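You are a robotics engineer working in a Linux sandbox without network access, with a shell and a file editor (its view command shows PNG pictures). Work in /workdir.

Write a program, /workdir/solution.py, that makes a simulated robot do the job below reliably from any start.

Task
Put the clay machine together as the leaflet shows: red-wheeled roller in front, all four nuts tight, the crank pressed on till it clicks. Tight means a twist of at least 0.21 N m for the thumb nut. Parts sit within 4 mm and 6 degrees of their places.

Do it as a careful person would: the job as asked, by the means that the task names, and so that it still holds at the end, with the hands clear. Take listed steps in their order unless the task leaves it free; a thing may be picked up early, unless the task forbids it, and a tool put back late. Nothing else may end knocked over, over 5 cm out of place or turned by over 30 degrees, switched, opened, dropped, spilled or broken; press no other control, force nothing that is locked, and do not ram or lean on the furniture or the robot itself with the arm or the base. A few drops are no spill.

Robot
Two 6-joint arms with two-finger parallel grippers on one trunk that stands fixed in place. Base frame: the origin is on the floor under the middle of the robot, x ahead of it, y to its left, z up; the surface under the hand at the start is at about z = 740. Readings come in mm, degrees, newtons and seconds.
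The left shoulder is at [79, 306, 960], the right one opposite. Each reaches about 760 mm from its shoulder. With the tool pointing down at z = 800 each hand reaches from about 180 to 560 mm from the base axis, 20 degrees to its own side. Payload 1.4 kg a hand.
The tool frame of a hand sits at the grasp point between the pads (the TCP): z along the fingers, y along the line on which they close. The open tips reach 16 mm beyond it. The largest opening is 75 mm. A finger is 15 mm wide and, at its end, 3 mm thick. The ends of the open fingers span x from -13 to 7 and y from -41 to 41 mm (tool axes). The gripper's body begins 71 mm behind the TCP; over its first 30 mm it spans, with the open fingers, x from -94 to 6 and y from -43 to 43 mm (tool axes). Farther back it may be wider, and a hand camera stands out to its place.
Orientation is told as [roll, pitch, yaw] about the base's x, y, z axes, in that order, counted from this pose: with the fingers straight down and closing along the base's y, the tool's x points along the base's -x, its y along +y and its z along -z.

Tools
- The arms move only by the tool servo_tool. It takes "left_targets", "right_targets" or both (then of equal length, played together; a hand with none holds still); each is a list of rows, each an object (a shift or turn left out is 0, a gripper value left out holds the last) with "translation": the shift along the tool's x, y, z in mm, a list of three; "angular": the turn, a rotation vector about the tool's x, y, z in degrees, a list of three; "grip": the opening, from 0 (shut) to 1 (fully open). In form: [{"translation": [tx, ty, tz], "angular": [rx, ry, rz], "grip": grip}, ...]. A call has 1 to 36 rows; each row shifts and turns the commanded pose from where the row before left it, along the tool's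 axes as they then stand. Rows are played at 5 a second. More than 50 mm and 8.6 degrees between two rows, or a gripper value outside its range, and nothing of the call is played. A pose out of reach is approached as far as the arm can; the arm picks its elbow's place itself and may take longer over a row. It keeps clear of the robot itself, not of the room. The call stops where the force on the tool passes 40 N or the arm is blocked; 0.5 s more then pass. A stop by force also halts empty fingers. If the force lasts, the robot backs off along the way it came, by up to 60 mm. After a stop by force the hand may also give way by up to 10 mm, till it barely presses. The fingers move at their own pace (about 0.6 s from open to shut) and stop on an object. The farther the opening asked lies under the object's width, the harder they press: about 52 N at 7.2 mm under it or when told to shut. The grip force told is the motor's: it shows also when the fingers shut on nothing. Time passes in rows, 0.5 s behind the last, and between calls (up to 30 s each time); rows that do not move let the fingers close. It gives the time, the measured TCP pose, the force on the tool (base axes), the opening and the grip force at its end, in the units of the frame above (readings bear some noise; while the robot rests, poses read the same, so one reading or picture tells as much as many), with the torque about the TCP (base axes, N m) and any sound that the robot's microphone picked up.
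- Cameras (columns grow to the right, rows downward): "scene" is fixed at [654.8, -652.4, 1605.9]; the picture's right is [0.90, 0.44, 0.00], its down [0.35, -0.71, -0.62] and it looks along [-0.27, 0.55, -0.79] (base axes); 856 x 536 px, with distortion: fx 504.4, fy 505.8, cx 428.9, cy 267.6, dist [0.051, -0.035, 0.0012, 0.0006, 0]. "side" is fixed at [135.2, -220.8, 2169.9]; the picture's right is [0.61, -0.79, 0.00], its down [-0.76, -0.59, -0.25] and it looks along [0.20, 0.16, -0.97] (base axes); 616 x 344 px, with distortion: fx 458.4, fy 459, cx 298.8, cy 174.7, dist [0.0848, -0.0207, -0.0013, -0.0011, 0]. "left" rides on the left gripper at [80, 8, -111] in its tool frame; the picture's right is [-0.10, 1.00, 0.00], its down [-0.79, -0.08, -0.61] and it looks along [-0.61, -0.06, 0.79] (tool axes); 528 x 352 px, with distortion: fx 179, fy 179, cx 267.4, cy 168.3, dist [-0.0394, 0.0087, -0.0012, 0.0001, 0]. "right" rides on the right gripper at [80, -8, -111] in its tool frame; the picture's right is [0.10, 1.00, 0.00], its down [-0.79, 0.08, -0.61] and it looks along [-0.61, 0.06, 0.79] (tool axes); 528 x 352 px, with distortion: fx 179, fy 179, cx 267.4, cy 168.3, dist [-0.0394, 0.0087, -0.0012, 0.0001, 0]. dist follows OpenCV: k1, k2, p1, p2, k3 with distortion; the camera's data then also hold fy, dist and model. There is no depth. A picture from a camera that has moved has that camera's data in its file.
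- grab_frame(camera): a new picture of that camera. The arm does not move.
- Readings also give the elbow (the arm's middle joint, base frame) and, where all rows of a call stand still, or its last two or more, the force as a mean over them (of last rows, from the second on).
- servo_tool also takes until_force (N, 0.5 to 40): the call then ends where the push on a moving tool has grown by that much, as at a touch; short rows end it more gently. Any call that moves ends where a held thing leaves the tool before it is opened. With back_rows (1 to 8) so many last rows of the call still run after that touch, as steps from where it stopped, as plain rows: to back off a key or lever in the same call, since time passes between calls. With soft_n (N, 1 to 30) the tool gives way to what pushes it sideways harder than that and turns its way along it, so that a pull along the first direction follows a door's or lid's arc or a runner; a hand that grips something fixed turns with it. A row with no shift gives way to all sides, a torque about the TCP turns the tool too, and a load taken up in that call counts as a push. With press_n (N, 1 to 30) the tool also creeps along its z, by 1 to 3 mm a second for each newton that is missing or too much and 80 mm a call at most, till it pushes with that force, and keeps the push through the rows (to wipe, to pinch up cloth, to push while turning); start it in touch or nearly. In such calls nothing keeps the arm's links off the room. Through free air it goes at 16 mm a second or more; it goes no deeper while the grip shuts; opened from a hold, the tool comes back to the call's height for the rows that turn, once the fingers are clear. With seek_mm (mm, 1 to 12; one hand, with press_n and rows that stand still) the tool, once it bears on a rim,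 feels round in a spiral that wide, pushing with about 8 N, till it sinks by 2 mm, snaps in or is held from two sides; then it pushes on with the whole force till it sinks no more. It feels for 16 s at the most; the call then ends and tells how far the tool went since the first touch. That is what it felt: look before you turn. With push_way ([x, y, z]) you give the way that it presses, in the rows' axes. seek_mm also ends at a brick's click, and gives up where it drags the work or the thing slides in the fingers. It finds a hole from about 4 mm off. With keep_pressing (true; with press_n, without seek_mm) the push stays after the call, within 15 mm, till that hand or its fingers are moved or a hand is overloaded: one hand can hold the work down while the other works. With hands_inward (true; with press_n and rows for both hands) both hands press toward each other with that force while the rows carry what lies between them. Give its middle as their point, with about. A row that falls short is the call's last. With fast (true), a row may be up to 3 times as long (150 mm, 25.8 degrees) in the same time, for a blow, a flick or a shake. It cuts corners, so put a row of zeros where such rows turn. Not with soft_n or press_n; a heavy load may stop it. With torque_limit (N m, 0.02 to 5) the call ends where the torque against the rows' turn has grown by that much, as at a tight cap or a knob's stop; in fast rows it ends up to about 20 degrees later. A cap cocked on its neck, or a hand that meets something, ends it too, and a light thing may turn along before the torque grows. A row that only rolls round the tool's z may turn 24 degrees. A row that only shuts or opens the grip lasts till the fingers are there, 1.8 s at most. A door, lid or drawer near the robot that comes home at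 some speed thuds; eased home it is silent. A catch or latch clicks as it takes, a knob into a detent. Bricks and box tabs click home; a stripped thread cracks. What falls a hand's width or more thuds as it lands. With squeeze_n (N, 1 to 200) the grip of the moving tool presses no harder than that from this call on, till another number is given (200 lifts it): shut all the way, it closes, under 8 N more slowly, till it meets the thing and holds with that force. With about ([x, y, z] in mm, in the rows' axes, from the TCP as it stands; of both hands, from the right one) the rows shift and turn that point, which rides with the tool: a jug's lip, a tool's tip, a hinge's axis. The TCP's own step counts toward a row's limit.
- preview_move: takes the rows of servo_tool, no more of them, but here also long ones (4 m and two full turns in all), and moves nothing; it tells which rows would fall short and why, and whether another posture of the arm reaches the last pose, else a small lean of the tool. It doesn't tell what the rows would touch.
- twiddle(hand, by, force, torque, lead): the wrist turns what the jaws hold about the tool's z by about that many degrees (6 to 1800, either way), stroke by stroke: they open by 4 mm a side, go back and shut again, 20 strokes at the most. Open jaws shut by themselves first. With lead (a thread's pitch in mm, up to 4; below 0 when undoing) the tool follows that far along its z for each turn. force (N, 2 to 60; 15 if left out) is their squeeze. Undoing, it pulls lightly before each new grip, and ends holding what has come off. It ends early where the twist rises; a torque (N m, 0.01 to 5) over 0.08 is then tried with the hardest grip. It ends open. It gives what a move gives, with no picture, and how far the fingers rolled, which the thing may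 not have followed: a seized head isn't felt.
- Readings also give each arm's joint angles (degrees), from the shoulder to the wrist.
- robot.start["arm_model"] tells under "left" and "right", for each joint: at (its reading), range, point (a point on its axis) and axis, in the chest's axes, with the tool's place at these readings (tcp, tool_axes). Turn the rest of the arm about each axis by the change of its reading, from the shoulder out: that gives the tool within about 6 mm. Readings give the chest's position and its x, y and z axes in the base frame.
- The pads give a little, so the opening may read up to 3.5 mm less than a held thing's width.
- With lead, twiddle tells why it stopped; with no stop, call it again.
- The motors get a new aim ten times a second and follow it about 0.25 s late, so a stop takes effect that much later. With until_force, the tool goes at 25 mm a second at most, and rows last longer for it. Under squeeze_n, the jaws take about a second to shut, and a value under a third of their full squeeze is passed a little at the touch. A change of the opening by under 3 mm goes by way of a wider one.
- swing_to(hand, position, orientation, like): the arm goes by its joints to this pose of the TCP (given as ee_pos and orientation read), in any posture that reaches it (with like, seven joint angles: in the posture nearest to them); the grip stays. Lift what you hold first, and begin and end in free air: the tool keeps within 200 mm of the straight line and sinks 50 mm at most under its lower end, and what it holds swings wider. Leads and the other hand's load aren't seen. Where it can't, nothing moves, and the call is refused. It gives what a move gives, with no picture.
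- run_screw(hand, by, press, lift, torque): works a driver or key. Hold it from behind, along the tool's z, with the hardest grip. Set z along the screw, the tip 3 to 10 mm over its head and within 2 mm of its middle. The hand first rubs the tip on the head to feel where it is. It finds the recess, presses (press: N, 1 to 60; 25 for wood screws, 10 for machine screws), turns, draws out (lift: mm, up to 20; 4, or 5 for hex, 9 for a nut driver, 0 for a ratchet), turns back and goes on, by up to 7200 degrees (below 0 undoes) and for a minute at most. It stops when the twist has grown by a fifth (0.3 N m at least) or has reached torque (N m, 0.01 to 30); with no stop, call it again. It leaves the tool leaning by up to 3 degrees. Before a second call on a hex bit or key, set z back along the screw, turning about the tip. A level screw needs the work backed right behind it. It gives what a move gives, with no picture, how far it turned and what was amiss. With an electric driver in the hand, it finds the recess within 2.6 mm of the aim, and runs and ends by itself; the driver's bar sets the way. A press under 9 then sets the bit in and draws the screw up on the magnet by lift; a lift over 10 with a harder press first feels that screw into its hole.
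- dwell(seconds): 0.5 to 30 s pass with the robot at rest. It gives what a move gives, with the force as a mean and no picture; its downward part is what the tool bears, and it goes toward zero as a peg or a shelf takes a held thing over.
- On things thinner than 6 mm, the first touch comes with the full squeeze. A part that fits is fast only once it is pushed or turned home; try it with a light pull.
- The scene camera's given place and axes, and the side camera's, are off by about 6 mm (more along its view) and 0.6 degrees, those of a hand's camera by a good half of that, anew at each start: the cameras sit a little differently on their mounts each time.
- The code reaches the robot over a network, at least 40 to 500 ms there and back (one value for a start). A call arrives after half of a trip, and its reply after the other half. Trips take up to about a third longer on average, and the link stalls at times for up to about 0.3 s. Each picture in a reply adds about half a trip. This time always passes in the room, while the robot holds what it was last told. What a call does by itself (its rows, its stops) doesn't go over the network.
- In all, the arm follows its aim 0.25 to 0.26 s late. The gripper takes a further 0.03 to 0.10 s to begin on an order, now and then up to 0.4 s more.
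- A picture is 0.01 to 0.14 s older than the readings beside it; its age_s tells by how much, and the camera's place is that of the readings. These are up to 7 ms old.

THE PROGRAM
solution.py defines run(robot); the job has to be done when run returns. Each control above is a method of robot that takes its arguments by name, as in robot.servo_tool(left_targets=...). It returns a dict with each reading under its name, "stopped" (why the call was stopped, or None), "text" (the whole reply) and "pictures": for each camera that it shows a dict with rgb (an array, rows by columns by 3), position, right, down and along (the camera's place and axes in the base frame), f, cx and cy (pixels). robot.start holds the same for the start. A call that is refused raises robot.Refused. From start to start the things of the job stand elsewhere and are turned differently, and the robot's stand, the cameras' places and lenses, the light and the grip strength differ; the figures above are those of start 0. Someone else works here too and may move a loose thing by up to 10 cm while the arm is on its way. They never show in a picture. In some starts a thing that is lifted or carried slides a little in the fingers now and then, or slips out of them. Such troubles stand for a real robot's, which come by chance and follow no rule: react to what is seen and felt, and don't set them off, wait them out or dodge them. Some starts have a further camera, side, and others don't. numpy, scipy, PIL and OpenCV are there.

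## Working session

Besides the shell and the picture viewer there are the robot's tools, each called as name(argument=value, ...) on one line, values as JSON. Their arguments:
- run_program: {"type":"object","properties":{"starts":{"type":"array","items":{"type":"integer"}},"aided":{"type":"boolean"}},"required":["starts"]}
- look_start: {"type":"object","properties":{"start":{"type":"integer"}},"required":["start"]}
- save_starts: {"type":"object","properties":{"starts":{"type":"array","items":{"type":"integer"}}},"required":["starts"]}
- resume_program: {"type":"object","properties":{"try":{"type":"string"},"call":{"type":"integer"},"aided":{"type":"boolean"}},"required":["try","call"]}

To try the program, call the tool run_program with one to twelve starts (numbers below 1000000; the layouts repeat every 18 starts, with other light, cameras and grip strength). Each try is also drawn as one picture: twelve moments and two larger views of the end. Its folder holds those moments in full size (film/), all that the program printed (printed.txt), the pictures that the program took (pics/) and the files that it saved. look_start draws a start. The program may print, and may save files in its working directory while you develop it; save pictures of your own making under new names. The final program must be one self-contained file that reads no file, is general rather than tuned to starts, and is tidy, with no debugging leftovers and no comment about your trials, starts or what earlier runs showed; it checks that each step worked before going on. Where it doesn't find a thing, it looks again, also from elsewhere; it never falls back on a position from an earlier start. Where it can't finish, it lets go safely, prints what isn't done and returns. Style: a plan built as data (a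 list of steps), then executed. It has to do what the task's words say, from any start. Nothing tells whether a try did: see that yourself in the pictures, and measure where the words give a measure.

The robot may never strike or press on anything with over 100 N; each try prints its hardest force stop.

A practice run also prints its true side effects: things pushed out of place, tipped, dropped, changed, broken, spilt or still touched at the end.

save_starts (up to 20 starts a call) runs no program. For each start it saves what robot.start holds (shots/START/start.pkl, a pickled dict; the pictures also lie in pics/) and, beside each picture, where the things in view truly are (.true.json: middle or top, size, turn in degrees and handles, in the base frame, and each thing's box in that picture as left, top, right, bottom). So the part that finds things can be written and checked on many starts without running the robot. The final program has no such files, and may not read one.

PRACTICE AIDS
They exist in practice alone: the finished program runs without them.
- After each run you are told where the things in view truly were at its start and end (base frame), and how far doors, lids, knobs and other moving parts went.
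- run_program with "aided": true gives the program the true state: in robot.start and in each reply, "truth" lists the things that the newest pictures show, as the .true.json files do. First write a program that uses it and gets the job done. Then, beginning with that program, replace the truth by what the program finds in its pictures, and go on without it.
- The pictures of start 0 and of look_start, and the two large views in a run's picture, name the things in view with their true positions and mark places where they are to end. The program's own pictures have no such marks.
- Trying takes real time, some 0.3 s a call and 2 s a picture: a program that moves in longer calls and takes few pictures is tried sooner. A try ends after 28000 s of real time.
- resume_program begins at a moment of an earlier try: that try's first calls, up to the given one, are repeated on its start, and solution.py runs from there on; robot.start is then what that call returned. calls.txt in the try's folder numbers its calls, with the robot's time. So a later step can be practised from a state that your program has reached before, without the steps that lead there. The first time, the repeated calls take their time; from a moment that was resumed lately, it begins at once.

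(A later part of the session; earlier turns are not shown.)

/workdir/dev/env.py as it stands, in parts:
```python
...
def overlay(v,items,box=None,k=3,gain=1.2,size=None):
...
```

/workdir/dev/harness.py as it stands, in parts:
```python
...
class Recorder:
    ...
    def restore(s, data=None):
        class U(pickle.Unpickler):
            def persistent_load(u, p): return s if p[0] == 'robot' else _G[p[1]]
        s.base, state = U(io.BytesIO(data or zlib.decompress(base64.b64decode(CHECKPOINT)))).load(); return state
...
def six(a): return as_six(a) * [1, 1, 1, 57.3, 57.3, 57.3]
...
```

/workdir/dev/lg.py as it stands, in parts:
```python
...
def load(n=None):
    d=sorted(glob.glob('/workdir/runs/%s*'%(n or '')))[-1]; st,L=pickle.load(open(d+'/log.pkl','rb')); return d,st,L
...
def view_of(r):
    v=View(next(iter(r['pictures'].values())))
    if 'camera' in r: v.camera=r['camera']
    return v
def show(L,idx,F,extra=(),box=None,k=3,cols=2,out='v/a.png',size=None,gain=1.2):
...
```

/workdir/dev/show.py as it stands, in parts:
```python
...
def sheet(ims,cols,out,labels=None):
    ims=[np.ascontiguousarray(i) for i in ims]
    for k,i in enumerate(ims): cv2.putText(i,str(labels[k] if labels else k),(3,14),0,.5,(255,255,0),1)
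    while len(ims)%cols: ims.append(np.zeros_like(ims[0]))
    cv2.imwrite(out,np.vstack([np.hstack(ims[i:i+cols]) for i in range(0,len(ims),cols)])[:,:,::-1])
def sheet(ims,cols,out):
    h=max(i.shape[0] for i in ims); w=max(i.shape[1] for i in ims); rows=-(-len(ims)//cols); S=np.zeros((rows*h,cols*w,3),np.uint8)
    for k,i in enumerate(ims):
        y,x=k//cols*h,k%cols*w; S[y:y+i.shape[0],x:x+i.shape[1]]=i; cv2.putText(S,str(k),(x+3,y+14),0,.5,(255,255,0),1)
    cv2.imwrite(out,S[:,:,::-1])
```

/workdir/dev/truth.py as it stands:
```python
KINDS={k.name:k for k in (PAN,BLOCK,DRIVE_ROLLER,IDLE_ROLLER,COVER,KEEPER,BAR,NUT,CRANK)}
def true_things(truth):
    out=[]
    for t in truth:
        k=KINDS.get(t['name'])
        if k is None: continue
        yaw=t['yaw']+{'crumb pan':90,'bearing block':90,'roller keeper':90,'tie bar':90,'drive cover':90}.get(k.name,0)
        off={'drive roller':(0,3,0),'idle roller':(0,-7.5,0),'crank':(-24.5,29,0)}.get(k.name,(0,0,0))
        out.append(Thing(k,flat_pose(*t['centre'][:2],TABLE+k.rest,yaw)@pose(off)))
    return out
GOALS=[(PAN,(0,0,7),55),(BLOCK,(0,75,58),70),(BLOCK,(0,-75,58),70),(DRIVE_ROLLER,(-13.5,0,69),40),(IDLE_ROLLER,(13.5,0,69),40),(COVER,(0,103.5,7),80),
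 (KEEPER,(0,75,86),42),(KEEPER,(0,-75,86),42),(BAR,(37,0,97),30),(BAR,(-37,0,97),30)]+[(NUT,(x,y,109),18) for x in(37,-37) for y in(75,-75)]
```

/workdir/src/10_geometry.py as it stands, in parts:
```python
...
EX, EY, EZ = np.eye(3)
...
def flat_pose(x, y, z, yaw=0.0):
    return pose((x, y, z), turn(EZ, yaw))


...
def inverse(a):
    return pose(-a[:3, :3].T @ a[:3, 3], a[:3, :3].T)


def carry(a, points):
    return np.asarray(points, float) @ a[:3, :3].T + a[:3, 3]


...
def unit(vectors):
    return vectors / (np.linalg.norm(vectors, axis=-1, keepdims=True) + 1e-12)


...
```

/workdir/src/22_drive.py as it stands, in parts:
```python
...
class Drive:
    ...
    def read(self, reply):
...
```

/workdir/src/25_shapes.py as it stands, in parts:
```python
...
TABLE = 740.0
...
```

```bash
cd /workdir; for s in 16 13 3; do echo == $s; grep -v checkpoint runs/026_start$s/said.txt | cut -c1-260; done; grep -h tight runs/026_start*/said.txt
```

```text
== 16
[25] left bearing block left cost 0.2 az 0 pitch 22.5 [0. 0. 4.] None
[45] right bearing block left cost 1.9 az 180 pitch 45.0 [0. 0. 4.] None
[65] red-wheeled roller right cost 0.3 az 90 pitch 22.5 [ 0.  0. -8.] None
[84] left roller keeper left cost 3.0 az 180 pitch 22.5 [ 0.  0. -1.] None
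[104] right roller keeper left cost 5.8 az 180 pitch 45.0 [ 0.  0. -1.] None
[154] crank right cost 1.9 az 0 pitch 22.5 [ 25.  -25.2  -7. ] None
[168]    press 0 [-0.94 -1.07 -1.72 -0.26  0.14  0.08] [-8.8 -5.4 -0.8] 4.7  None [([496.0, -15.0, 812.0], 0.0, 90), ([523.0, -136.0, 796.0], 0.0, 90)]
[169]    press 4 [ 0.02  6.26  0.03  0.38 -0.13  0.29] [-5.  -6.2  0. ] 4.7  None [([496.0, -13.0, 812.0], 0.0, 90), ([525.0, -131.0, 797.0], 0.0, 90)]
[170]    press 8 [-0.26  8.33  0.37  0.47 -0.25  0.49] [ -3.6 -10.    0.8] 4.7  None [([496.0, -12.0, 812.0], 1.0, 90), ([525.0, -130.0, 797.0], 0.0, 90)]
[171]    press 12 [-0.03  9.97  0.34  0.58 -0.36  0.71] [ -5.7 -12.9   0.8] 4.7  None [([496.0, -12.0, 812.0], 1.0, 90), ([525.0, -130.0, 797.0], 0.0, 90)]
[172]    press 16 [-0.35 12.18  0.96  0.68 -0.48  0.93] [ -5.5 -16.4  -0.1] 4.7  None [([496.0, -12.0, 812.0], 1.0, 90), ([525.0, -130.0, 797.0], 0.0, 90)]
[173]    press 20 [-1.35  8.44 -0.42  0.02 -0.17  0.59] [-1.1 -2.1 -0.4] 4.7  stopped in row 5 (right hand): the arm was blocked; the commanded pose is now the measured one [([496.0, -13.0, 812.0], 0.0, 90), ([524.0, -130.0, 797.0], 0.0, 90)]
[177] front tie bar right cost 0.3 az -90 pitch 22.5 [0.  0.  1.5] None
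[198] front right nut right cost 0.5 az 0 pitch 22.5 [0. 0. 3.] None
[280]    tight (np.float64(2202.6778941570947), np.float64(-0.35))
== 13
[25] left bearing block left cost 0.3 az 0 pitch 22.5 [0. 0. 4.] None
[44] right bearing block left cost 5.3 az 0 pitch 37.5 [0. 0. 4.] [445.8  149.27 740.     0.     0.    60.  ]
[58] right bearing block right cost 0.6 az 0 pitch 30.0 [0. 0. 4.] None
[79] red-wheeled roller right cost 0.2 az 90 pitch 22.5 [ 0.  0. -8.] None
[96] left roller keeper left cost 0.2 az 180 pitch 22.5 [ 0.  0. -1.] None
[118] right roller keeper right cost 2.3 az 0 pitch 37.5 [ 0.  0. -1.] None
[139] crank right cost 2.0 az 0 pitch 22.5 [ 25.  -25.2  -7. ] None
[150]    press 0 [ 0.1  -0.03  1.85  0.1  -0.1   0.02] [-9.5 -3.1  0.2] 4.9  None [([497.0, -65.0, 812.0], 0.0, 90), ([527.0, -187.0, 796.0], 0.0, 90)]
[151]    press 4 [ 0.18  7.93  3.86  0.65 -0.34  0.54] [-8.8 -6.3 -0.6] 4.9  None [([497.0, -63.0, 812.0], 0.0, 90), ([528.0, -180.0, 798.0], 0.0, 90)]
[152]    press 8 [-0.25 10.    4.05  0.78 -0.35  0.75] [-7.5 -8.1 -0.4] 4.9  None [([497.0, -62.0, 812.0], 1.0, 90), ([528.0, -180.0, 798.0], 1.0, 90)]
[153]    press 12 [-0.97 11.57  3.99  0.91 -0.27  0.96] [ -4.3 -12.5   0.2] 4.9  None [([497.0, -62.0, 812.0], 1.0, 90), ([528.0, -180.0, 798.0], 1.0, 91)]
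[154]    press 16 [-1.49 13.25  4.3   1.06 -0.19  1.18] [ -9.6 -16.7  -1.3] 4.9  None [([496.0, -62.0, 812.0], 1.0, 90), ([528.0, -180.0, 798.0], 1.0, 91)]
[155]    press 20 [-1.85 14.94  4.33  1.15 -0.18  1.56] [ -8.3 -20.2   0. ] 4.9  None [([496.0, -62.0, 812.0], 1.0, 90), ([528.0, -179.0, 798.0], 2.0, 91)]
[156]    press 24 [-2.48 16.72  4.49  1.24 -0.17  1.95] [ -8.7 -22.8  -0.6] 4.9  None [([496.0, -62.0, 812.0], 1.0, 90), ([528.0, -179.0, 798.0], 2.0, 91)]
[157]    press 28 [-3.03 18.22  4.51  1.23 -0.21  2.28] [ -5.8 -24.7  -0.4] 4.8  None [([496.0, -62.0, 812.0], 1.0, 90), ([528.0, -179.0, 798.0], 3.0, 91)]
[158]    press 32 [-1.16 10.09  4.13 -0.09 -0.19  1.97] [ 1.3 -1.4  0.3] 4.8  stopped in row 5 (right hand): the arm was blocked; the commanded pose is now the measured one [([496.0, -62.0, 812.0], 0.0, 90), ([528.0, -179.0, 798.0], 3.0, 90)]
[162] front tie bar right cost 0.4 az -90 pitch 22.5 [0.  0.  1.5] None
[213] front tie bar right cost 0.4 az -90 pitch 22.5 [0.  0.  1.5] None
[234] front right nut right cost 0.3 az 0 pitch 22.5 [0. 0. 3.] None
[316]    tight (np.float64(2171.31577948104), np.float64(-0.3))
== 3
[18] left bearing block left cost 0.2 az 0 pitch 22.5 [0. 0. 4.] None
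[36] right bearing block left cost 1.1 az 0 pitch 15.0 [0. 0. 4.] None
[56] red-wheeled roller left cost 2.5 az -90 pitch 0.0 [ 0.  0. -8.] None
[75] left roller keeper left cost 0.2 az 0 pitch 22.5 [ 0.  0. -1.] None
[94] right roller keeper left cost 0.4 az 0 pitch 22.5 [ 0.  0. -1.] None
[113] crank left cost 2.1 az 0 pitch 30.0 [ 25.  -25.2  -7. ] None
[124]    press 0 [ 1.66 -0.8  -6.13  0.1   0.35  0.14] [ 9.7  0.6 -1.6] 4.7  None [([397.0, 447.0, 812.0], 45.0, 90), ([497.0, 375.0, 785.0], 45.0, 90)]
[125]    press 4 [ 0.85 12.31 -7.35  1.76  1.24  1.34] [ 7.6  0.4 -4.2] 4.7  None [([397.0, 447.0, 812.0], 45.0, 90), ([487.0, 383.0, 783.0], 45.0, 92)]
[126]    press 8 [ 0.38 14.82 -7.65  1.89  1.25  1.47] [ 9.2 -3.1 -4.4] 4.7  None [([397.0, 447.0, 812.0], 45.0, 90), ([487.0, 383.0, 783.0], 46.0, 92)]
[127]    press 12 [ 0.68 16.53 -7.29  1.99  1.05  1.68] [13.6 -4.4 -1.9] 4.7  None [([397.0, 447.0, 812.0], 45.0, 90), ([487.0, 383.0, 783.0], 46.0, 91)]
[128]    press 16 [ 1.41 18.52 -7.09  2.    0.86  1.83] [15.5 -7.9 -2.9] 4.7  None [([397.0, 447.0, 812.0], 45.0, 90), ([487.0, 384.0, 783.0], 46.0, 91)]
[129]    press 20 [ 1.77 19.79 -6.73  2.09  0.85  2.05] [17.1 -9.5 -3.4] 4.7  None [([397.0, 447.0, 812.0], 45.0, 90), ([487.0, 384.0, 783.0], 46.0, 91)]
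[130]    press 24 [ 2.18 21.29 -6.96  2.18  0.76  2.27] [ 16.5 -13.4  -3.4] 4.7  None [([397.0, 447.0, 812.0], 45.0, 90), ([487.0, 384.0, 783.0], 46.0, 91)]
[131]    press 28 [ 2.9  23.   -6.7   2.2   0.66  2.41] [ 20.1 -15.6  -3.1] 4.7  None [([397.0, 447.0, 812.0], 45.0, 90), ([487.0, 384.0, 784.0], 46.0, 91)]
[132]    press 32 [ 0.99 16.12 -8.24  1.24  0.85  1.72] [-0.6 -1.5 -1.6] 4.7  stopped in row 5 (left hand): the arm was blocked (hand on something outside); the commanded pose is now the measured one [([397.0, 447.0, 812.0], 45.0, 90), ([487.0, 384.0, 784.0], 
[136] front tie bar left cost 0.3 az -90 pitch 22.5 [0.  0.  1.5] None
[156] front right nut left cost 0.3 az 0 pitch 22.5 [0. 0. 3.] None
[236]    tight (np.float64(2170.7823399794656), np.float64(-0.34))
[352]    tight (np.float64(2184.967942326378), np.float64(-0.33))
[316]    tight (np.float64(2171.31577948104), np.float64(-0.3))
[280]    tight (np.float64(2202.6778941570947), np.float64(-0.35))
[236]    tight (np.float64(2170.7823399794656), np.float64(-0.34))
[327]    tight (np.float64(2192.547853671727), np.float64(-0.62))
```

```bash
cd /workdir && cat > dev/q2.py <<'E'
exec(open('/workdir/dev/lg.py').read())
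d,st,L=load('026_start16')
for r in L[153:178]:
    print(r['n'],r['tag'],r['call'][:5],r.get('touch',''),r.get('miss',''),r.get('load',('',0,0,0,0,0,0))[1:3],r.get('load',('',0,0,0,0,0,0))[4:7], r.get('part',(0,0,0))[1:3],[{k:v for k,v in t.items() if k in('centre','yaw','tilt','size')} for t in r.get('truth',[]) if t['name']=='crank'], r.get('heard',''))
print([t for t in L[170]['truth'] if t['name'] in('crank','drive roller')])
idx=[r['n'] for r in L[153:178] if r['call']=='grab_frame']; print(idx)
b,i=Recorder(type('R',(),dict(start=None,Refused=None))).restore(open(d+'/ck_14.pkl','rb').read())
show(L,idx,b.frame.place,box=(130,20,400,220),k=2,cols=2)
E
python dev/q2.py; ls runs/026_start16/film
```

```text
154 set roller keeper grab_   (0, 0) (0, 0, 0) (np.float64(0.736562846136739), 117) [{'centre': [578.0, -194.0, 750.0], 'size': [70.0, 21.0, 58.0], 'yaw': -8.0, 'tilt': 90}] 
155 take crank servo   (0, 0) (0, 0, 0) (0, 0) [{'centre': [578.0, -194.0, 750.0], 'size': [70.0, 21.0, 58.0], 'yaw': -8.0, 'tilt': 90}] 
156 take crank servo   (0, 0) (0, 0, 0) (0, 0) [{'centre': [578.0, -194.0, 750.0], 'size': [70.0, 21.0, 58.0], 'yaw': -8.0, 'tilt': 90}] 
157 take crank servo   (0, 0) (0, 0, 0) (0, 0) [{'centre': [578.0, -194.0, 750.0], 'size': [70.0, 21.0, 58.0], 'yaw': -8.0, 'tilt': 90}] 
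158 take crank grab_   (0, 0) (0, 0, 0) (np.float64(0.547381901293796), 131) [{'centre': [578.0, -194.0, 750.0], 'size': [70.0, 21.0, 58.0], 'yaw': -8.0, 'tilt': 90}] 
159 take crank servo   (0, 0) (0, 0, 0) (0, 0) [{'centre': [578.0, -194.0, 750.0], 'size': [70.0, 21.0, 58.0], 'yaw': -8.0, 'tilt': 90}] 
160 take crank grab_   (0, 0) (0, 0, 0) (np.float64(0.5142016640588025), 138) [{'centre': [578.0, -194.0, 750.0], 'size': [70.0, 21.0, 58.0], 'yaw': -8.0, 'tilt': 90}] 
161 take crank servo  [1.7  0.33 1.89] (0, 0) (0, 0, 0) (0, 0) [{'centre': [578.0, -194.0, 750.0], 'size': [70.0, 21.0, 58.0], 'yaw': -8.0, 'tilt': 90}] 
162 take crank servo  [-1.77 -0.75 -0.93] (0, 0) (0, 0, 0) (0, 0) [{'centre': [578.0, -194.0, 750.0], 'size': [70.0, 21.0, 58.0], 'yaw': -8.0, 'tilt': 90}] 
163 take crank servo   (0, 0) (0, 0, 0) (0, 0) [{'centre': [578.0, -195.0, 750.0], 'size': [70.0, 21.0, 58.0], 'yaw': -8.0, 'tilt': 90}] 
164 take crank servo   (0, 0) (0, 0, 0) (0, 0) [{'centre': [575.0, -196.0, 785.0], 'size': [70.0, 21.0, 58.0], 'yaw': -9.0, 'tilt': 90}] 
165 crank servo   (0, 0) (0, 0, 0) (0, 0) [{'centre': [519.0, -170.0, 803.0], 'size': [70.0, 21.0, 58.0], 'yaw': 0.0, 'tilt': 90}] 
166 crank grab_   (np.float64(0.47175842015193986), 70) (array([-2.35,  0.19, 14.27,  0.  ,  0.26, -0.  ]), True, (np.float64(10.034464780567653), np.float64(19.02308941063579))) (0, 0) [{'centre': [519.0, -170.0, 803.0], 'size': [70.0, 21.0, 58.0], 'yaw': 0.0, 'tilt': 90}] 
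167 crank servo (array([0., 0.]), array([-0.56, -0.63, -8.82]), np.float64(0.019517709057936372))  (0, 0) (0, 0, 0) (0, 0) [{'centre': [524.0, -141.0, 796.0], 'size': [70.0, 21.0, 58.0], 'yaw': 0.0, 'tilt': 90}] 
168 crank servo   (0, 0) (0, 0, 0) (0, 0) [{'centre': [523.0, -136.0, 796.0], 'size': [70.0, 21.0, 58.0], 'yaw': 0.0, 'tilt': 90}] 
169 crank servo   (0, 0) (0, 0, 0) (0, 0) [{'centre': [525.0, -131.0, 797.0], 'size': [70.0, 21.0, 58.0], 'yaw': 0.0, 'tilt': 90}] 
170 crank servo   (0, 0) (0, 0, 0) (0, 0) [{'centre': [525.0, -130.0, 797.0], 'size': [70.0, 21.0, 58.0], 'yaw': 0.0, 'tilt': 90}] 
171 crank servo   (0, 0) (0, 0, 0) (0, 0) [{'centre': [525.0, -130.0, 797.0], 'size': [70.0, 21.0, 58.0], 'yaw': 0.0, 'tilt': 90}] 
172 crank servo   (0, 0) (0, 0, 0) (0, 0) [{'centre': [525.0, -130.0, 797.0], 'size': [70.0, 21.0, 58.0], 'yaw': 0.0, 'tilt': 90}] 
173 crank servo   (0, 0) (0, 0, 0) (0, 0) [{'centre': [524.0, -130.0, 797.0], 'size': [70.0, 21.0, 58.0], 'yaw': 0.0, 'tilt': 90}] 
174 crank servo   (0, 0) (0, 0, 0) (0, 0) [{'centre': [524.0, -131.0, 797.0], 'size': [70.0, 21.0, 58.0], 'yaw': 0.0, 'tilt': 90}] 
175 crank servo   (0, 0) (0, 0, 0) (0, 0) [{'centre': [524.0, -131.0, 797.0], 'size': [70.0, 21.0, 58.0], 'yaw': 0.0, 'tilt': 90}] 
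176 crank servo   (0, 0) (0, 0, 0) (0, 0) [{'centre': [524.0, -130.0, 750.0], 'size': [70.0, 21.0, 58.0], 'yaw': -1.0, 'tilt': 90}] 
177 crank servo   (0, 0) (0, 0, 0) (0, 0) [{'centre': [524.0, -130.0, 750.0], 'size': [70.0, 21.0, 58.0], 'yaw': -1.0, 'tilt': 90}] 
178 take tie bar servo   (0, 0) (0, 0, 0) (0, 0) [{'centre': [524.0, -130.0, 750.0], 'size': [70.0, 21.0, 58.0], 'yaw': -1.0, 'tilt': 90}] 
[{'name': 'drive roller', 'centre': [496.0, -12.0, 812.0], 'size': [26.0, 26.0, 212.0], 'yaw': 1.0, 'tilt': 90, 'foot_top_z': [797.0, 828.0]}, {'name': 'crank', 'centre': [525.0, -130.0, 797.0], 'size': [70.0, 21.0, 58.0], 'yaw': 0.0, 'tilt': 90, 'foot_top_z': [786.0, 808.0]}]
[154, 158, 160, 166]
00_0s.png
01_35s.png
02_74s.png
03_133s.png
04_170s.png
05_217s.png
06_293s.png
07_366s.png
08_456s.png
09_564s.png
10_738s.png
11_842s.png
```

View /workdir/v/a.png

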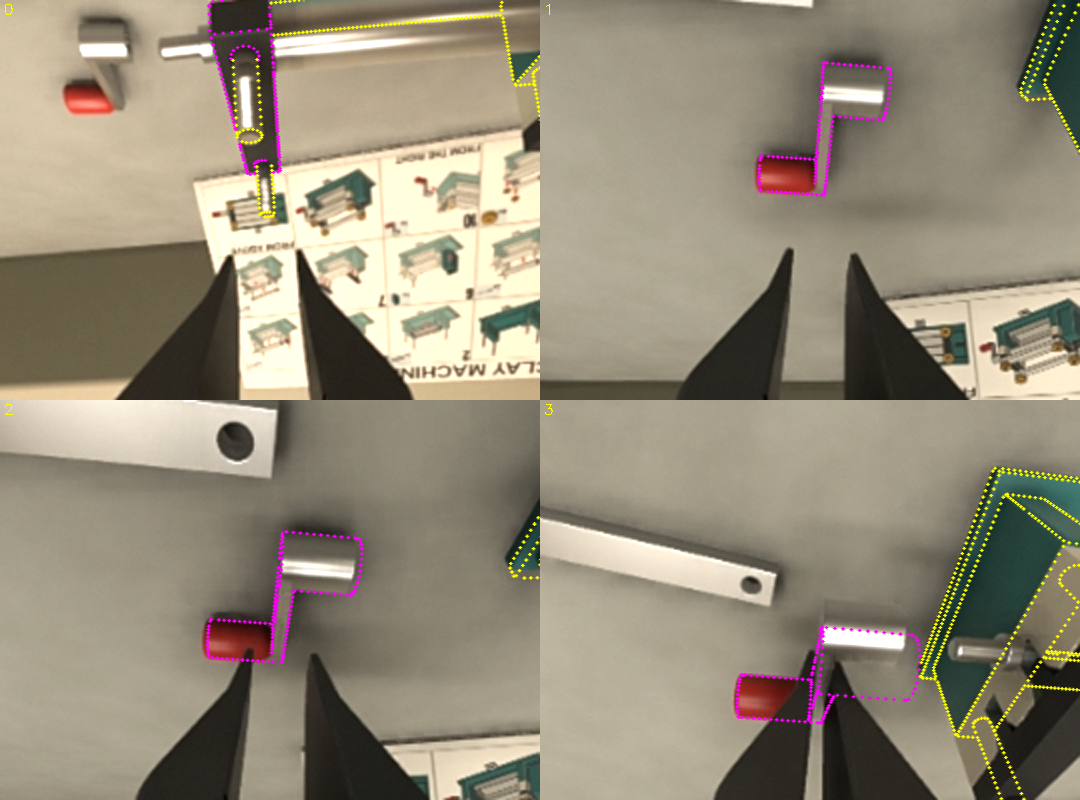

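```bash
cd /workdir && cat >> dev/lg.py <<'E'
class Rb: start=None; Refused=None
def bench_of(d):
    f=sorted(glob.glob(d+'/ck_*.pkl'),key=os.path.getmtime)[-1]; return Recorder(Rb).restore(open(f,'rb').read())[0]
def true_frame(st,L):
    """true frame pose from fitted blocks / truth list"""
    for r in L[::-1]:
        B=[t for t in r.get('truth',[]) if t['name']=='bearing block' and abs(t['centre'][2]-814)<1]
        if len(B)==2:
            a,b=sorted([np.array(t['centre']) for t in B],key=lambda c:c[1]); v=b-a
            return flat_pose(*((a+b)/2)[:2],TABLE,np.degrees(np.arctan2(v[1],v[0]))-90)
def centre(k): return (k.shape.low+k.shape.high)/2
E
cat > dev/q3.py <<'E'
exec(open('/workdir/dev/lg.py').read())
for d in sorted(glob.glob('runs/%s*'%sys.argv[1])):
    st,L=pickle.load(open(d+'/log.pkl','rb')); F=bench_of(d).frame.place; T=true_frame(st,L); print(d,six(inverse(F)@T))
    for r in L:
        if 'load' in r:
            name,score,count,held,change,slid,sup,sl=r['load']; k=KINDS[name]
            P=inverse(F)@r['camera']@r['mount']@held; c=carry(P,centre(k))
            tr=[carry(inverse(T),t['centre']) for t in r['truth'] if t['name']==name]
            e=c-min(tr,key=lambda x:np.linalg.norm(x-c)) if tr else None
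            if slid or e is None or np.linalg.norm(e)>2.2: print(' ',r['n'],name,'%.2f %d'%(score,count),'SLID' if slid else '',np.round(sup),'chg',np.round(change[:3],1),np.round(np.degrees(change[3:]),1),'err',np.round(e,1) if tr else None)
E
python dev/q3.py 026
```

```text
runs/026_start0 [12.71 -3.14  0.    0.    0.   -0.08]
  36 bearing block 0.54 75  [26. 30.] chg [-0.1  0.2  0.3] [0.3 0.  0.1] err [2.  0.5 0.9]
  78 drive roller 0.57 167 SLID [44. 63.] chg [-0.2 -0.9 -1. ] [ 0.4  0.1 -0.5] err [ 0.7  4.3 -0.9]
  119 roller keeper 0.67 71 SLID [15. 33.] chg [ 5.8 -0.2  1.8] [-0.2 -0.8 -0. ] err [1.1 0.6 0.6]
  171 crank 0.42 70 SLID [ 3. 16.] chg [-6.   0.1 18.9] [ 0.1 13.4 -0.2] err [-6.4  2.  10.2]
  212 tie bar 0.53 137 SLID [ 8. 46.] chg [-0.1 -1.2  6.2] [-1.5  0.1 -0.4] err [1.3 0.4 0.1]
  230 thumb nut 0.55 42 SLID [ 9. 15.] chg [-0.2  0.1  3.8] [  0.  -16.6   0. ] err [-1.1  1.5  8.5]
  235 thumb nut 0.47 42  [11. 15.] chg [0.1 0.  0.1] [ 0. -0. -0.] err [1.9 1.2 8.3]
  240 thumb nut 0.49 42  [12. 15.] chg [-0. -0.  0.] [0. 0. 0.] err [ 1.  -0.3  8.1]
  245 thumb nut 0.57 50 SLID [12. 18.] chg [  2.    0.  -11.7] [ 0.  10.7 -0. ] err [ 4.9  0.2 -4. ]
  250 thumb nut 0.50 49  [15. 16.] chg [-0.1  0.1 -0.1] [0.1 0.1 0. ] err [ 5.4 -0.2 -2.6]
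  255 thumb nut 0.49 49  [14. 16.] chg [-0.1  0.1 -0.1] [0.1 0.1 0. ] err [ 5.1  0.6 -3.3]
  260 thumb nut 0.52 49  [16. 17.] chg [-0.1  0.1 -0.1] [0.1 0.1 0. ] err [ 5.3 -0.5 -2.6]
  266 thumb nut 0.50 49  [14. 15.] chg [-0.1  0.1 -0.1] [0.1 0.1 0. ] err [ 6.7  0.7 -2. ]
  283 thumb nut 0.46 44  [12. 13.] chg [-0.2 -0.  -0.4] [-0. -0. -0.] err [ 2.4 -0.5  0.1]
runs/026_start13 [ 8.37 -0.12  0.    0.    0.    0.26]
  54 bearing block 0.63 85  [37. 38.] chg [-0.1  0.   0.7] [ 0.2  0.4 -0.1] err [ 1.6  1.8 -0.4]
  89 drive roller 0.69 166  [81. 83.] chg [-0.1 -0.4 -0.6] [ 0.3  0.  -0.3] err [ 0.4  4.1 -1.2]
  129 roller keeper 0.72 69 SLID [15. 36.] chg [2.  0.  1.6] [ 0.   0.4 -0. ] err [-0.2  0.   0.7]
  148 crank 0.50 62 SLID [11. 18.] chg [-6.   0.3 18.5] [ 0.1 14.4 -0.3] err [-2.   3.7 13.3]
  177 tie bar 0.63 127  [54. 57.] chg [-0.   0.6  0.6] [-0.   0.1 -0. ] err [-0.2  2.7 -1.1]
  182 tie bar 0.62 127  [54. 57.] chg [0.  0.4 0.4] [ 0.1  0.  -0.1] err [-0.3  3.7 -0.9]
  187 tie bar 0.60 123  [49. 56.] chg [0.  0.4 0.3] [ 0.   0.  -0.2] err [-1.1  2.3 -1.4]
  192 tie bar 0.63 126  [54. 58.] chg [0.  0.6 0.6] [ 0.2  0.  -0. ] err [-0.2  2.8 -0.5]
  197 tie bar 0.58 123  [47. 53.] chg [0.  0.4 0.2] [ 0.1 -0.  -0.2] err [-1.1  3.1 -1.2]
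  202 tie bar 0.62 124  [53. 59.] chg [0.  0.5 0.6] [ 0.5 -0.  -0. ] err [-0.6  2.8 -1.1]
  209 tie bar 0.50 124  [37. 39.] chg [ 0.1  0.2 -0.2] [ 0.1 -0.1 -0.2] err [2.  1.8 0.2]
runs/026_start16 [0.11 9.63 0.   0.   0.   0.02]
  76 drive roller 0.65 156  [71. 70.] chg [-0.3 -0.3 -0.1] [0.1 0.2 0. ] err [-1.   4.  -1.2]
  115 roller keeper 0.44 68  [16. 18.] chg [ 0.1 -0.1 -0.2] [-0.1  0.1  0.2] err [-3.8 -0.6  0.5]
  120 roller keeper 0.61 61 SLID [17. 25.] chg [-4.9 -0.5 -1.3] [-0.3 -1.6 -0.6] err [ 2.2  0.4 -0.1]
  125 roller keeper 0.63 60  [26. 29.] chg [ 0.  -0.1  0.1] [-0.2  0.1 -0.2] err [2.1 1.3 0.7]
  166 crank 0.47 70 SLID [10. 19.] chg [-2.3  0.2 14.3] [ 0.2 14.6 -0.2] err [-1.4  2.1 10. ]
  208 thumb nut 0.54 47  [16. 19.] chg [-0.2  0.  -0.4] [0. 0. 0.] err [-1.6 -0.4  2.4]
  213 thumb nut 0.55 47  [16. 17.] chg [-0.2  0.  -0.4] [0.  0.1 0. ] err [-2.5  0.3  2. ]
runs/026_start3 [ 6.56 -0.46  0.    0.    0.   -0.18]
  65 drive roller 0.61 184 SLID [45. 75.] chg [-0.2 -0.6 -4.5] [-2.6  0.1 -0.2] err [-0.5 -0.5 -2.9]
  122 crank 0.51 59 SLID [11. 18.] chg [-3.4 -0.2 11.6] [-0.  13.1 -0. ] err [-0.9  2.   7. ]
runs/026_start5 [-15.9   -5.86   0.     0.     0.     0.1 ]
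  96 drive roller 0.59 161  [63. 62.] chg [-0.1 -0.1 -0.5] [0.1 0.1 0.1] err [-0.3  3.7 -0.4]
  114 roller keeper 0.68 94 SLID [12. 45.] chg [ 1.4  0.  -4.1] [-0.1 -2.   0.1] err [ 2.8 -0.9  0.4]
  132 roller keeper 0.72 98 SLID [17. 51.] chg [-1.  -0.1 -4.2] [ 0.1  2.9 -0.2] err [-0.4 -2.8 -1. ]
  149 roller keeper 0.72 86  [45. 49.] chg [0.  0.  0.4] [ 0.   0.3 -0.1] err [ 2.4 -2.  -0.4]
  180 roller keeper 0.65 75 SLID [19. 34.] chg [-1.5 -0.   0.4] [ 0.1 -1.4  0.3] err [-0.9 -1.  -3. ]
  202 crank 0.59 76 SLID [-1. 29.] chg [-9.1  0.  13.5] [ 0.3 15.5  0. ] err [-6.7  2.6 13.1]
runs/026_start9 [ -6.38 -14.01   0.     0.     0.    -0.18]
  90 bearing block 0.69 115  [57. 59.] chg [-0.1 -0.2  0.5] [0.1 0.1 0.9] err [3.3 2.  0.1]
  124 drive roller 0.65 157 SLID [ 5. 70.] chg [-0.4 -0.7 -6.2] [-0.3  0.1 -0.4] err [ 0.4  4.  -0.6]
  158 roller keeper 0.65 65 SLID [16. 29.] chg [-3.2 -0.1  1.1] [-0.1  0.3 -0.3] err [ 2.8 -0.1  0.3]
```

```bash
cd /workdir && cat > dev/q4.py <<'E'
exec(open('/workdir/dev/lg.py').read())
def seq(run,a,b,name):
    d,st,L=load(run); print(run)
    for r in L[a-1:b]:
        h=r['args'].get('camera') or ('left' if 'left_targets' in r['args'] else 'right')
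        if h not in('left','right'): continue
        p=np.array(r[h+'_ee_pos']); tr=[t for t in r['truth'] if t['name']==name]
        t=min(tr,key=lambda t:np.linalg.norm(t['centre']-p)) if tr else None
        print(' ',r['n'],r['call'][:5],p,r[h+'_width'],t and (np.array(t['centre'])-p,t['centre'][2],t['tilt']),'miss %s'%r['miss'] if 'miss' in r else '', 'part %.2f %d z%.1f'%(*r['part'][1:3],r['part'][3][2,3]) if 'part' in r else '', 'cal dz %.1f'%((r['camera']@r['mount'])[2,3]-p[2]) if 'camera' in r else '',np.round(r.get('frame',0),2) if 'frame' in r else '')
seq('026_start0',201,213,'tie bar'); seq('026_start9',114,125,'drive roller'); seq('026_start5',104,115,'roller keeper')
E
python dev/q4.py
```

```text
026_start0
  201 servo [ 524.5 -106.6  866.9] 17.4 (array([ -0.5,  -2.4, -10.9]), 856.0, 2)    
  202 servo [ 524.6 -106.6  867.6] 17.4 (array([ -0.6,  -2.4, -11.6]), 856.0, 2)    
  203 servo [ 524.6 -107.   867.2] 24.5 (array([ -0.6,  -2. , -11.2]), 856.0, 0)    
  204 servo [ 525.4 -104.5  946.7] 24.5 (array([ -2.4,  -4.5, -90.7]), 856.0, 0)    Traceback (most recent call last):
  File "/workdir/dev/q4.py", line 10, in <module>
    seq('026_start0',201,213,'tie bar'); seq('026_start9',114,125,'drive roller'); seq('026_start5',104,115,'roller keeper')
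    ~~~^^^^^^^^^^^^^^^^^^^^^^^^^^^^^^^^
  File "/workdir/dev/q4.py", line 7, in seq
    p=np.array(r[h+'_ee_pos']); tr=[t for t in r['truth'] if t['name']==name]
               ~^^^^^^^^^^^^^
KeyError: 'right_ee_pos'
```

```bash
cd /workdir && cat > dev/q4.py <<'E'
exec(open('/workdir/dev/lg.py').read())
def seq(run,a,b,name,h):
    d,st,L=load(run); print(run); p=None
    for r in L[a-1:b]:
        if h+'_ee_pos' in r: p=np.array(r[h+'_ee_pos']); w=r[h+'_width']
        if p is None: continue
        tr=[t for t in r['truth'] if t['name']==name]
        t=min(tr,key=lambda t:np.linalg.norm(t['centre']-p)) if tr else None
        print(' ',r['n'],r['call'][:5],p,w,t and (np.array(t['centre'])-p,t['centre'][2],t['tilt']),'miss %s'%r['miss'] if 'miss' in r else '', 'part %.2f %d z%.1f'%(*r['part'][1:3],r['part'][3][2,3]) if 'part' in r else '', 'cal dz %.1f'%((r['camera']@r['mount'])[2,3]-p[2]) if 'camera' in r else '',np.round(r.get('frame',0),2) if 'frame' in r else '')
seq('026_start9',116,125,'drive roller','right'); seq('026_start5',105,115,'roller keeper','left'); seq('026_start0',109,120,'roller keeper','right')
E
python dev/q4.py; grep -v checkp runs/026_start5/said.txt | head -8;  grep -v checkp runs/026_start0/said.txt | head -8
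```

```text
026_start9
  116 servo [ 348.1 -176.7  842.4] 50.1 (array([  0.9,   2.7, -82.4]), 760.0, 90)    
  117 grab_ [ 348.1 -176.7  842.4] 50.1 (array([  0.9,   2.7, -82.4]), 760.0, 90)  part 0.62 210 z756.2 cal dz 0.5 [  0.52 837.  ]
  118 servo [ 347.1 -169.3  792.9] 50.1 (array([  1.9,  -4.7, -32.9]), 760.0, 90)    
  119 grab_ [ 347.1 -169.3  792.9] 50.1 (array([  1.9,  -4.7, -32.9]), 760.0, 90)  part 0.65 203 z758.1 cal dz 1.3 [  0.54 675.  ]
  120 servo [ 348.6 -170.8  767. ] 50.1 (array([ 0.4, -3.2, -7. ]), 760.0, 90) miss [ 0.26  0.79 -0.31]   
  121 servo [ 348.7 -170.8  767.1] 24.1 (array([ 0.3, -3.2, -7.1]), 760.0, 90)    
  122 servo [ 351.9 -169.9  816.2] 24.1 (array([ 0.1, -3.1, -8.2]), 808.0, 90)    
  123 servo [ 547.1 -163.5  870.2] 24.0 (array([  0.9,  -4.5, -13.2]), 857.0, 89)    
  124 grab_ [ 547.1 -163.5  870.2] 24.0 (array([  0.9,  -4.5, -13.2]), 857.0, 89)   cal dz 1.1 [  0.61 390.  ]
  125 servo [ 544.6 -161.7  849.5] 24.0 (array([  0.4,  -2.3, -14.5]), 835.0, 94)    
026_start5
  105 servo [ 228.2  467.7 1016.2] 32.9 (array([ 265.8, -139.7, -264.2]), 752.0, 0)    
  106 servo [429.3 130.4 844.3] 42.3 (array([  2.7,   8.6, -92.3]), 752.0, 0)    
  107 grab_ [429.3 130.4 844.3] 42.3 (array([  2.7,   8.6, -92.3]), 752.0, 0)  part 0.70 140 z752.0 cal dz -3.3 [  0.5 900. ]
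  108 servo [427.6 131.2 799.2] 42.3 (array([  4.4,   7.8, -47.2]), 752.0, 0)    
  109 grab_ [427.6 131.2 799.2] 42.3 (array([  4.4,   7.8, -47.2]), 752.0, 0)  part 0.60 145 z751.7 cal dz -3.7 [  0.48 780.  ]
  110 servo [428.2 130.8 771.2] 42.3 (array([  3.8,   8.2, -19.2]), 752.0, 0) miss [-0.15  0.79 -0.48]   
  111 servo [428.2 130.5 771.4] 17.3 (array([  2.8,   9.5, -19.4]), 752.0, 0)    
  112 servo [429.1 130.9 817.1] 17.3 (array([  2.9,   9.1, -20.1]), 797.0, 0)    
  113 servo [554.   56.2 910.6] 16.9 (array([  3. ,   6.8, -26.6]), 884.0, 1)    
  114 grab_ [554.   56.2 910.6] 16.9 (array([  3. ,   6.8, -26.6]), 884.0, 1)   cal dz -6.4 [  0.52 557.  ]
  115 servo [557.1  54.8 893.9] 16.9 (array([  2.9,   7.2, -25.9]), 868.0, 0)    
026_start0
  109 servo [ 229.3 -468.3 1008.8] 24.4 (array([ 331.7,  433.3, -180.8]), 828.0, 0)    
  110 servo [ 229.4 -468.5 1009.4] 24.4 (array([ 331.6,  433.5, -181.4]), 828.0, 0)    
  111 servo [ 229.4 -468.5 1009.5] 24.4 (array([ 331.6,  433.5, -181.5]), 828.0, 0)    
  112 grab_ [ 229.4 -468.5 1009.5] 24.4 (array([ 331.6,  433.5, -181.5]), 828.0, 0)  part 0.71 178 z751.7 cal dz -153.8 [  0.59 499.  ]
  113 servo [ 229.5 -468.7 1009.8] 24.4 (array([ 331.5,  433.7, -181.8]), 828.0, 0)    
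  114 grab_ [ 229.5 -468.7 1009.8] 24.4 (array([ 331.5,  433.7, -181.8]), 828.0, 0)  part 0.70 186 z753.1 cal dz -210.8 [  0.58 353.  ]
  115 servo [ 229.5 -468.8 1010.1] 24.4 (array([ 331.5,  433.8, -182.1]), 828.0, 0) miss [-1.49  0.93  0.67]   
  116 servo [ 229.5 -468.9 1010.2] 24.4 (array([ 331.5,  433.9, -182.2]), 828.0, 0)    
  117 servo [ 229.5 -469.  1010.4] 24.4 (array([ 331.5,  434. , -182.4]), 828.0, 0)    
  118 servo [ 229.6 -469.  1010.9] 24.4 (array([ 331.4,  434. , -182.9]), 828.0, 0)    
  119 grab_ [ 229.6 -469.  1010.9] 24.4 (array([ 331.4,  434. , -182.9]), 828.0, 0)   cal dz -199.5 [  0.56 458.  ]
  120 servo [ 229.6 -469.1 1011.1] 24.4 (array([ 331.4,  434.1, -183.1]), 828.0, 0)    
[25] left bearing block left cost 0.5 az 180 pitch 30.0 [0. 0. 4.] None
[46] right bearing block left cost 5.3 az 180 pitch 22.5 [0. 0. 4.] [ 441.36  235.79  740.     -0.     -0.   -120.01]
[53] right bearing block left cost 5.4 az 180 pitch 22.5 [0. 0. 4.] [ 441.36  235.79  740.     -0.     -0.   -120.01]
[67] right bearing block right cost 2.0 az 0 pitch 45.0 [0. 0. 4.] None
[86] red-wheeled roller right cost 1.9 az 90 pitch 37.5 [ 0.  0. -8.] None
[104] left roller keeper left cost 0.4 az 0 pitch 30.0 [ 0.  0. -1.] None
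[122] right roller keeper left cost 4.3 az 180 pitch 22.5 [ 0.  0. -1.] [471.36 115.79 752.     0.     0.    90.01]
[136] right roller keeper right cost 0.7 az 180 pitch 30.0 [ 0.  0. -1.] None
[25] left bearing block left cost 1.6 az 0 pitch 45.0 [0. 0. 4.] None
[48] right bearing block right cost 2.7 az 0 pitch 45.0 [0. 0. 4.] None
[69] red-wheeled roller right cost 0.5 az 90 pitch 30.0 [ 0.  0. -8.] None
[86] left roller keeper right cost 4.6 az 180 pitch 45.0 [ 0.  0. -1.] None
[108] right roller keeper left cost 8.3 az 0 pitch 45.0 [ 0.  0. -1.] [424.47  36.64 752.     0.     0.   -60.  ]
[123] right roller keeper right cost 0.3 az 0 pitch 22.5 [ 0.  0. -1.] None
[129] right roller keeper right cost 0.4 az 0 pitch 22.5 [ 0.  0. -1.] None
[151] crank right cost 2.0 az 0 pitch 22.5 [ 25.  -25.2  -7. ] None
```

```bash
cd /workdir && cat > dev/q5.py <<'E'
exec(open('/workdir/dev/lg.py').read())
rows={}
for d in sorted(glob.glob('runs/%s*'%sys.argv[1])):
    st,L=pickle.load(open(d+'/log.pkl','rb')); F=bench_of(d).frame.place; T=true_frame(st,L)
    for r in L:
        if 'paint' in r and r['part'][1]>.45 and r['frame'][0]>.45 and r['frame'][1]>300:
            name,score,count,P=r['part']; k=KINDS[name]
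            P=inverse(F)@P; eye=(inverse(F)@r['camera'])[:3,3]
            tr=[inverse(T)@t.place for t in true_things(r['truth']) if t.kind is k]
            if not tr: continue
            t=min(tr,key=lambda x:np.linalg.norm(x[:3,3]-P[:3,3])); e=(P-t)[:3,3]
            f=unit((P[:3,3]-eye)*[1,1,0]); rows.setdefault(name,[]).append([e@f,e@np.cross(EZ,f),e[2],score,*(t[:3,:3].T@e)[:2]])
for k,v in rows.items():
    v=np.array(v); print(k,len(v),'fwd,side,z,score,x,y',np.median(v,0),'sd',v.std(0)[:3])
E
python dev/q5.py 026
```

```text
bearing block 13 fwd,side,z,score,x,y [ 0.57  0.52  1.    0.67 -0.13  0.88] sd [1.6  0.89 0.43]
drive roller 11 fwd,side,z,score,x,y [ 3.88 -0.89 -2.21  0.65  0.7   3.89] sd [1.43 0.84 0.71]
roller keeper 8 fwd,side,z,score,x,y [ 0.75  0.02 -0.13  0.66  0.29  0.26] sd [0.4  0.37 0.49]
thumb nut 4 fwd,side,z,score,x,y [ 1.4   0.23 -0.32  0.64  0.45  1.56] sd [0.43 0.66 0.34]
```

```bash
cd /workdir && cat > dev/q2.py <<'E'
exec(open('/workdir/dev/lg.py').read())
ims=[]
for n,name in (('026_start16','drive roller'),('026_start13','tie bar')):
    d,st,L=load(n); F=bench_of(d).frame.place; T=true_frame(st,L)
    for r in [r for r in L if 'paint' in r and r['part'][0]==name][1:2]+[r for r in L if 'load' in r and r['load'][0]==name][:1]:
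        v=view_of(r); P=inverse(v.camera)@r['part'][3] if 'paint' in r else r['mount']@r['load'][3]
        ims.append(overlay(v,[(KINDS[name].shape,P)],size=(130,150),k=4,gain=1))
sheet(ims,2,'v/a.png')
E
python dev/q2.py
```

```text
(no output)
```

View /workdir/v/a.png

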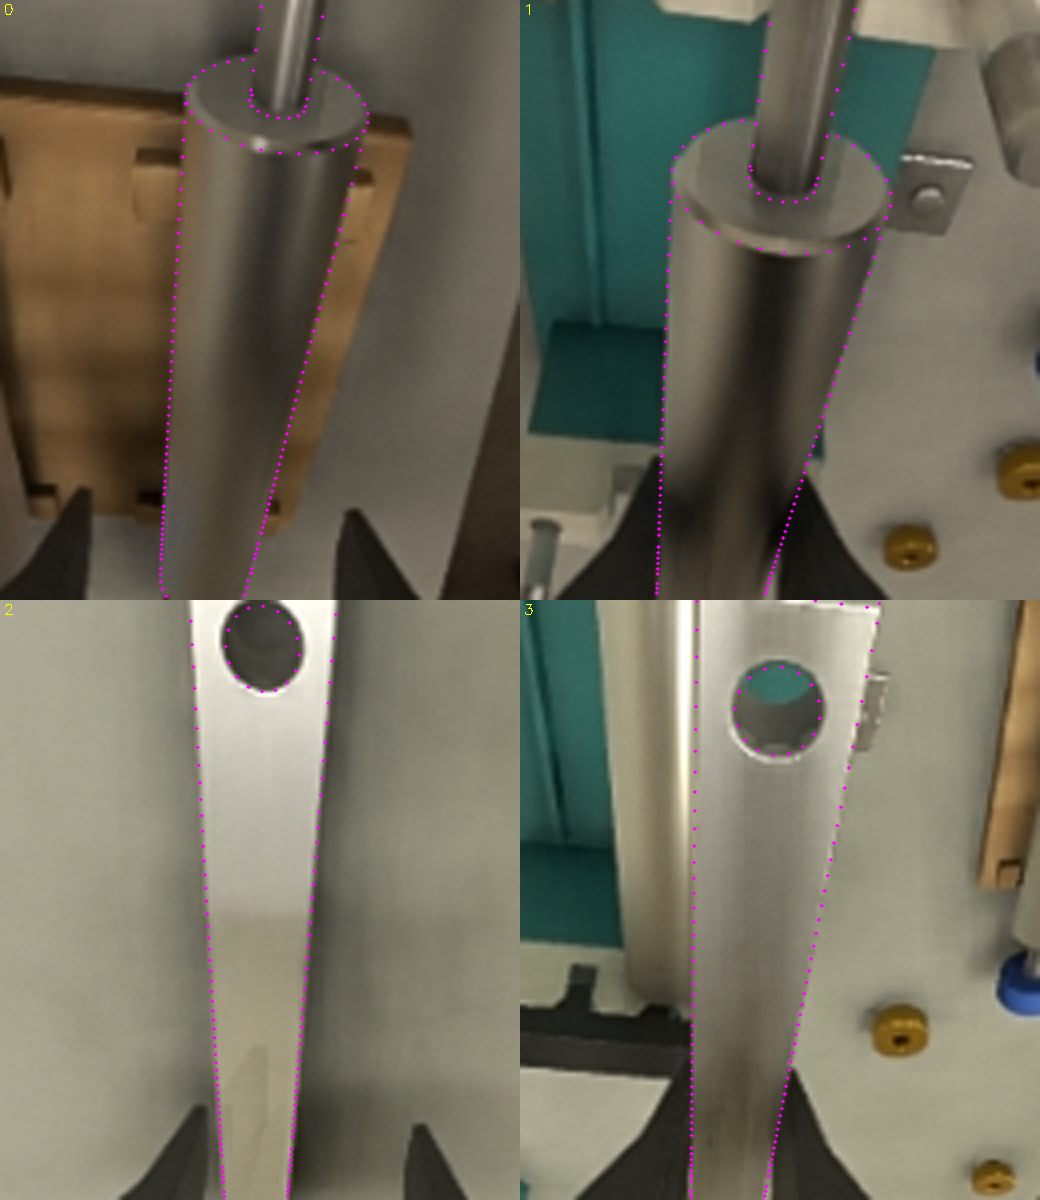

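```bash
cd /workdir && cat > dev/q2.py <<'E'
exec(open('/workdir/dev/lg.py').read())
d,st,L=load('026_start13'); F=bench_of(d).frame.place; T=true_frame(st,L)
for r in L[170:225]:
    if 'touch' in r or 'load' in r: print(r['n'],r.get('touch',''),np.round(r.get('frame',0),2),np.round(r.get('moved',[0]*3)[:3],1),[(np.round(carry(inverse(T),t['centre'])-(-37,0,6),1),t['yaw'],t['tilt']) for t in r['truth'] if t['name']=='tie bar' and t['centre'][2]>800])
show(L,[177,224],F,box=(110,0,400,200),k=3.6 if 0 else 3,cols=1)
E
python dev/q2.py
```

```text
172  [  0.73 207.  ] [-0.1  0.1 -0. ] [(array([ -1. ,   2.5, 152. ]), -89.0, 1)]
173 (array([0., 0.]), array([1.04, 3.3 , 1.24]), np.float64(-0.478931859157683)) 0 [0 0 0] [(array([  1. ,   1.5, 129. ]), -90.0, 1)]
174 (array([0., 0.]), array([1.44, 1.52, 0.72]), np.float64(0.3775166450579377)) 0 [0 0 0] [(array([  2. ,  -1.5, 128. ]), -90.0, 1)]
175 (array([0., 0.]), array([ 0.1 ,  0.48, -0.34]), np.float64(-0.2696886015839368)) 0 [0 0 0] [(array([  1. ,  -2.5, 128. ]), -91.0, 1)]
177  [  0.69 226.  ] [ 0.1 -0.1 -0. ] [(array([  3. ,  -1.5, 151. ]), -91.0, 2)]
178 (array([-0.4, -0.4]), array([-0.33,  1.46, -2.94]), np.float64(0.3144901596039631)) 0 [0 0 0] [(array([  0. ,  -1.5, 125. ]), -90.0, 1)]
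179 (array([ 0. , -0.8]), array([-0.33, -1.48,  0.19]), np.float64(0.7893776813987188)) 0 [0 0 0] [(array([  0. ,  -4.5, 128. ]), -89.0, 1)]
180 (array([ 0.8, -0.4]), array([ 0.4 , -1.13,  0.35]), np.float64(-0.8811866121873493)) 0 [0 0 0] [(array([  1. ,  -4.5, 128. ]), -91.0, 1)]
182  [  0.68 229.  ] [ 0.1 -0.1  0. ] [(array([  3. ,  -3.5, 150. ]), -91.0, 1)]
183 (array([-1.6,  0. ]), array([-0.14,  1.44, -2.79]), np.float64(0.45454718267052385)) 0 [0 0 0] [(array([  0. ,  -0.5, 125. ]), -89.0, 2)]
184 (array([-1.6,  0. ]), array([-2.59, -1.19, -0.46]), np.float64(-0.6268438898682973)) 0 [0 0 0] [(array([ -2. ,  -3.5, 128. ]), -91.0, 1)]
185 (array([-1.2,  0. ]), array([-0.83, -0.19,  0.06]), np.float64(0.19389501910336548)) 0 [0 0 0] [(array([  0. ,  -3.5, 128. ]), -90.0, 1)]
187  [  0.71 222.  ] [ 0.1 -0.1 -0. ] [(array([  2. ,  -1.5, 151. ]), -90.0, 2)]
188 (array([ 1.6, -0.4]), array([ 1.73, -0.03,  0.55]), np.float64(0.1666374470144092)) 0 [0 0 0] [(array([  2. ,  -2.5, 128. ]), -90.0, 1)]
189 (array([-2. ,  0.8]), array([-2.19,  2.34, -0.44]), np.float64(0.8143084607467017)) 0 [0 0 0] [(array([ -3. ,   1.5, 128. ]), -89.0, 1)]
190 (array([-2. ,  0.4]), array([-2.93, -0.53, -0.31]), np.float64(-0.9833049702460528)) 0 [0 0 0] [(array([ -2. ,  -3.5, 128. ]), -91.0, 0)]
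192  [  0.69 229.  ] [ 0.  -0.1 -0. ] [(array([  0. ,  -1.5, 149. ]), -91.0, 1)]
193 (array([ 2. , -0.8]), array([ 1.74, -0.55,  0.66]), np.float64(0.12944537455419436)) 0 [0 0 0] [(array([  2. ,  -2.5, 128. ]), -90.0, 1)]
194 (array([-1.6,  0.4]), array([ 0.31, -0.75, -0.26]), np.float64(-0.37933349778592174)) 0 [0 0 0] [(array([  1. ,  -3.5, 128. ]), -90.0, 1)]
195 (array([-2. ,  0.4]), array([-0.52, -0.6 , -0.24]), np.float64(0.012792932304421356)) 0 [0 0 0] [(array([  0. ,  -3.5, 128. ]), -90.0, 1)]
197  [  0.7 223. ] [ 0.  -0.1  0. ] [(array([  2. ,  -2.5, 148. ]), -90.0, 1)]
198 (array([-2. ,  0.8]), array([-3.45,  3.97,  0.19]), np.float64(0.5979452112721333)) 0 [0 0 0] [(array([ -4. ,   2.5, 128. ]), -89.0, 1)]
199 (array([-2. ,  0.8]), array([-1.4 ,  2.77, -0.47]), np.float64(1.0347164606050683)) 0 [0 0 0] [(array([ -1. ,  -0.5, 127. ]), -89.0, 1)]
200 (array([-2. ,  0.8]), array([-2.44,  0.91, -0.95]), np.float64(-1.771040952164924)) 0 [0 0 0] [(array([ -2. ,  -2.5, 128. ]), -92.0, 1)]
202  [  0.68 228.  ] [ 0.  -0.1  0. ] [(array([  1. ,  -0.5, 148. ]), -92.0, 1)]
203 (array([3.2, 0.4]), array([1.51, 1.  , 0.27]), np.float64(0.5395639915716401)) 0 [0 0 0] [(array([  2. ,  -1.5, 128. ]), -90.0, 1)]
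204 (array([ 2.4, -2. ]), array([ 3.67, -1.42, -0.08]), np.float64(0.31599295605042244)) 0 [0 0 0] [(array([  4. ,  -4.5, 128. ]), -90.0, 1)]
209  [ 0.52 39.  ] [0. 0. 0.] []
223  [  0.72 227.  ] [-0.1  0.1  0. ] [(array([  1. ,   2.5, 153. ]), -90.0, 1)]
224 (array([0., 0.]), array([2.12, 3.03, 0.96]), np.float64(-0.09140111717377408)) 0 [0 0 0] [(array([  2. ,   1.5, 128. ]), -90.0, 1)]
225 (array([0., 0.]), array([ 1.22,  1.39, -0.15]), np.float64(0.15378901586328197)) 0 [0 0 0] [(array([  2. ,  -0.5, 128. ]), -90.0, 1)]Traceback (most recent call last):
  File "/workdir/dev/q2.py", line 5, in <module>
    show(L,[177,224],F,box=(110,0,400,200),k=3.6 if 0 else 3,cols=1)
    ~~~~^^^^^^^^^^^^^^^^^^^^^^^^^^^^^^^^^^^^^^^^^^^^^^^^^^^^^^^^^^^^
  File "<string>", line 16, in show
  File "<string>", line 10, in view_of
StopIteration
```

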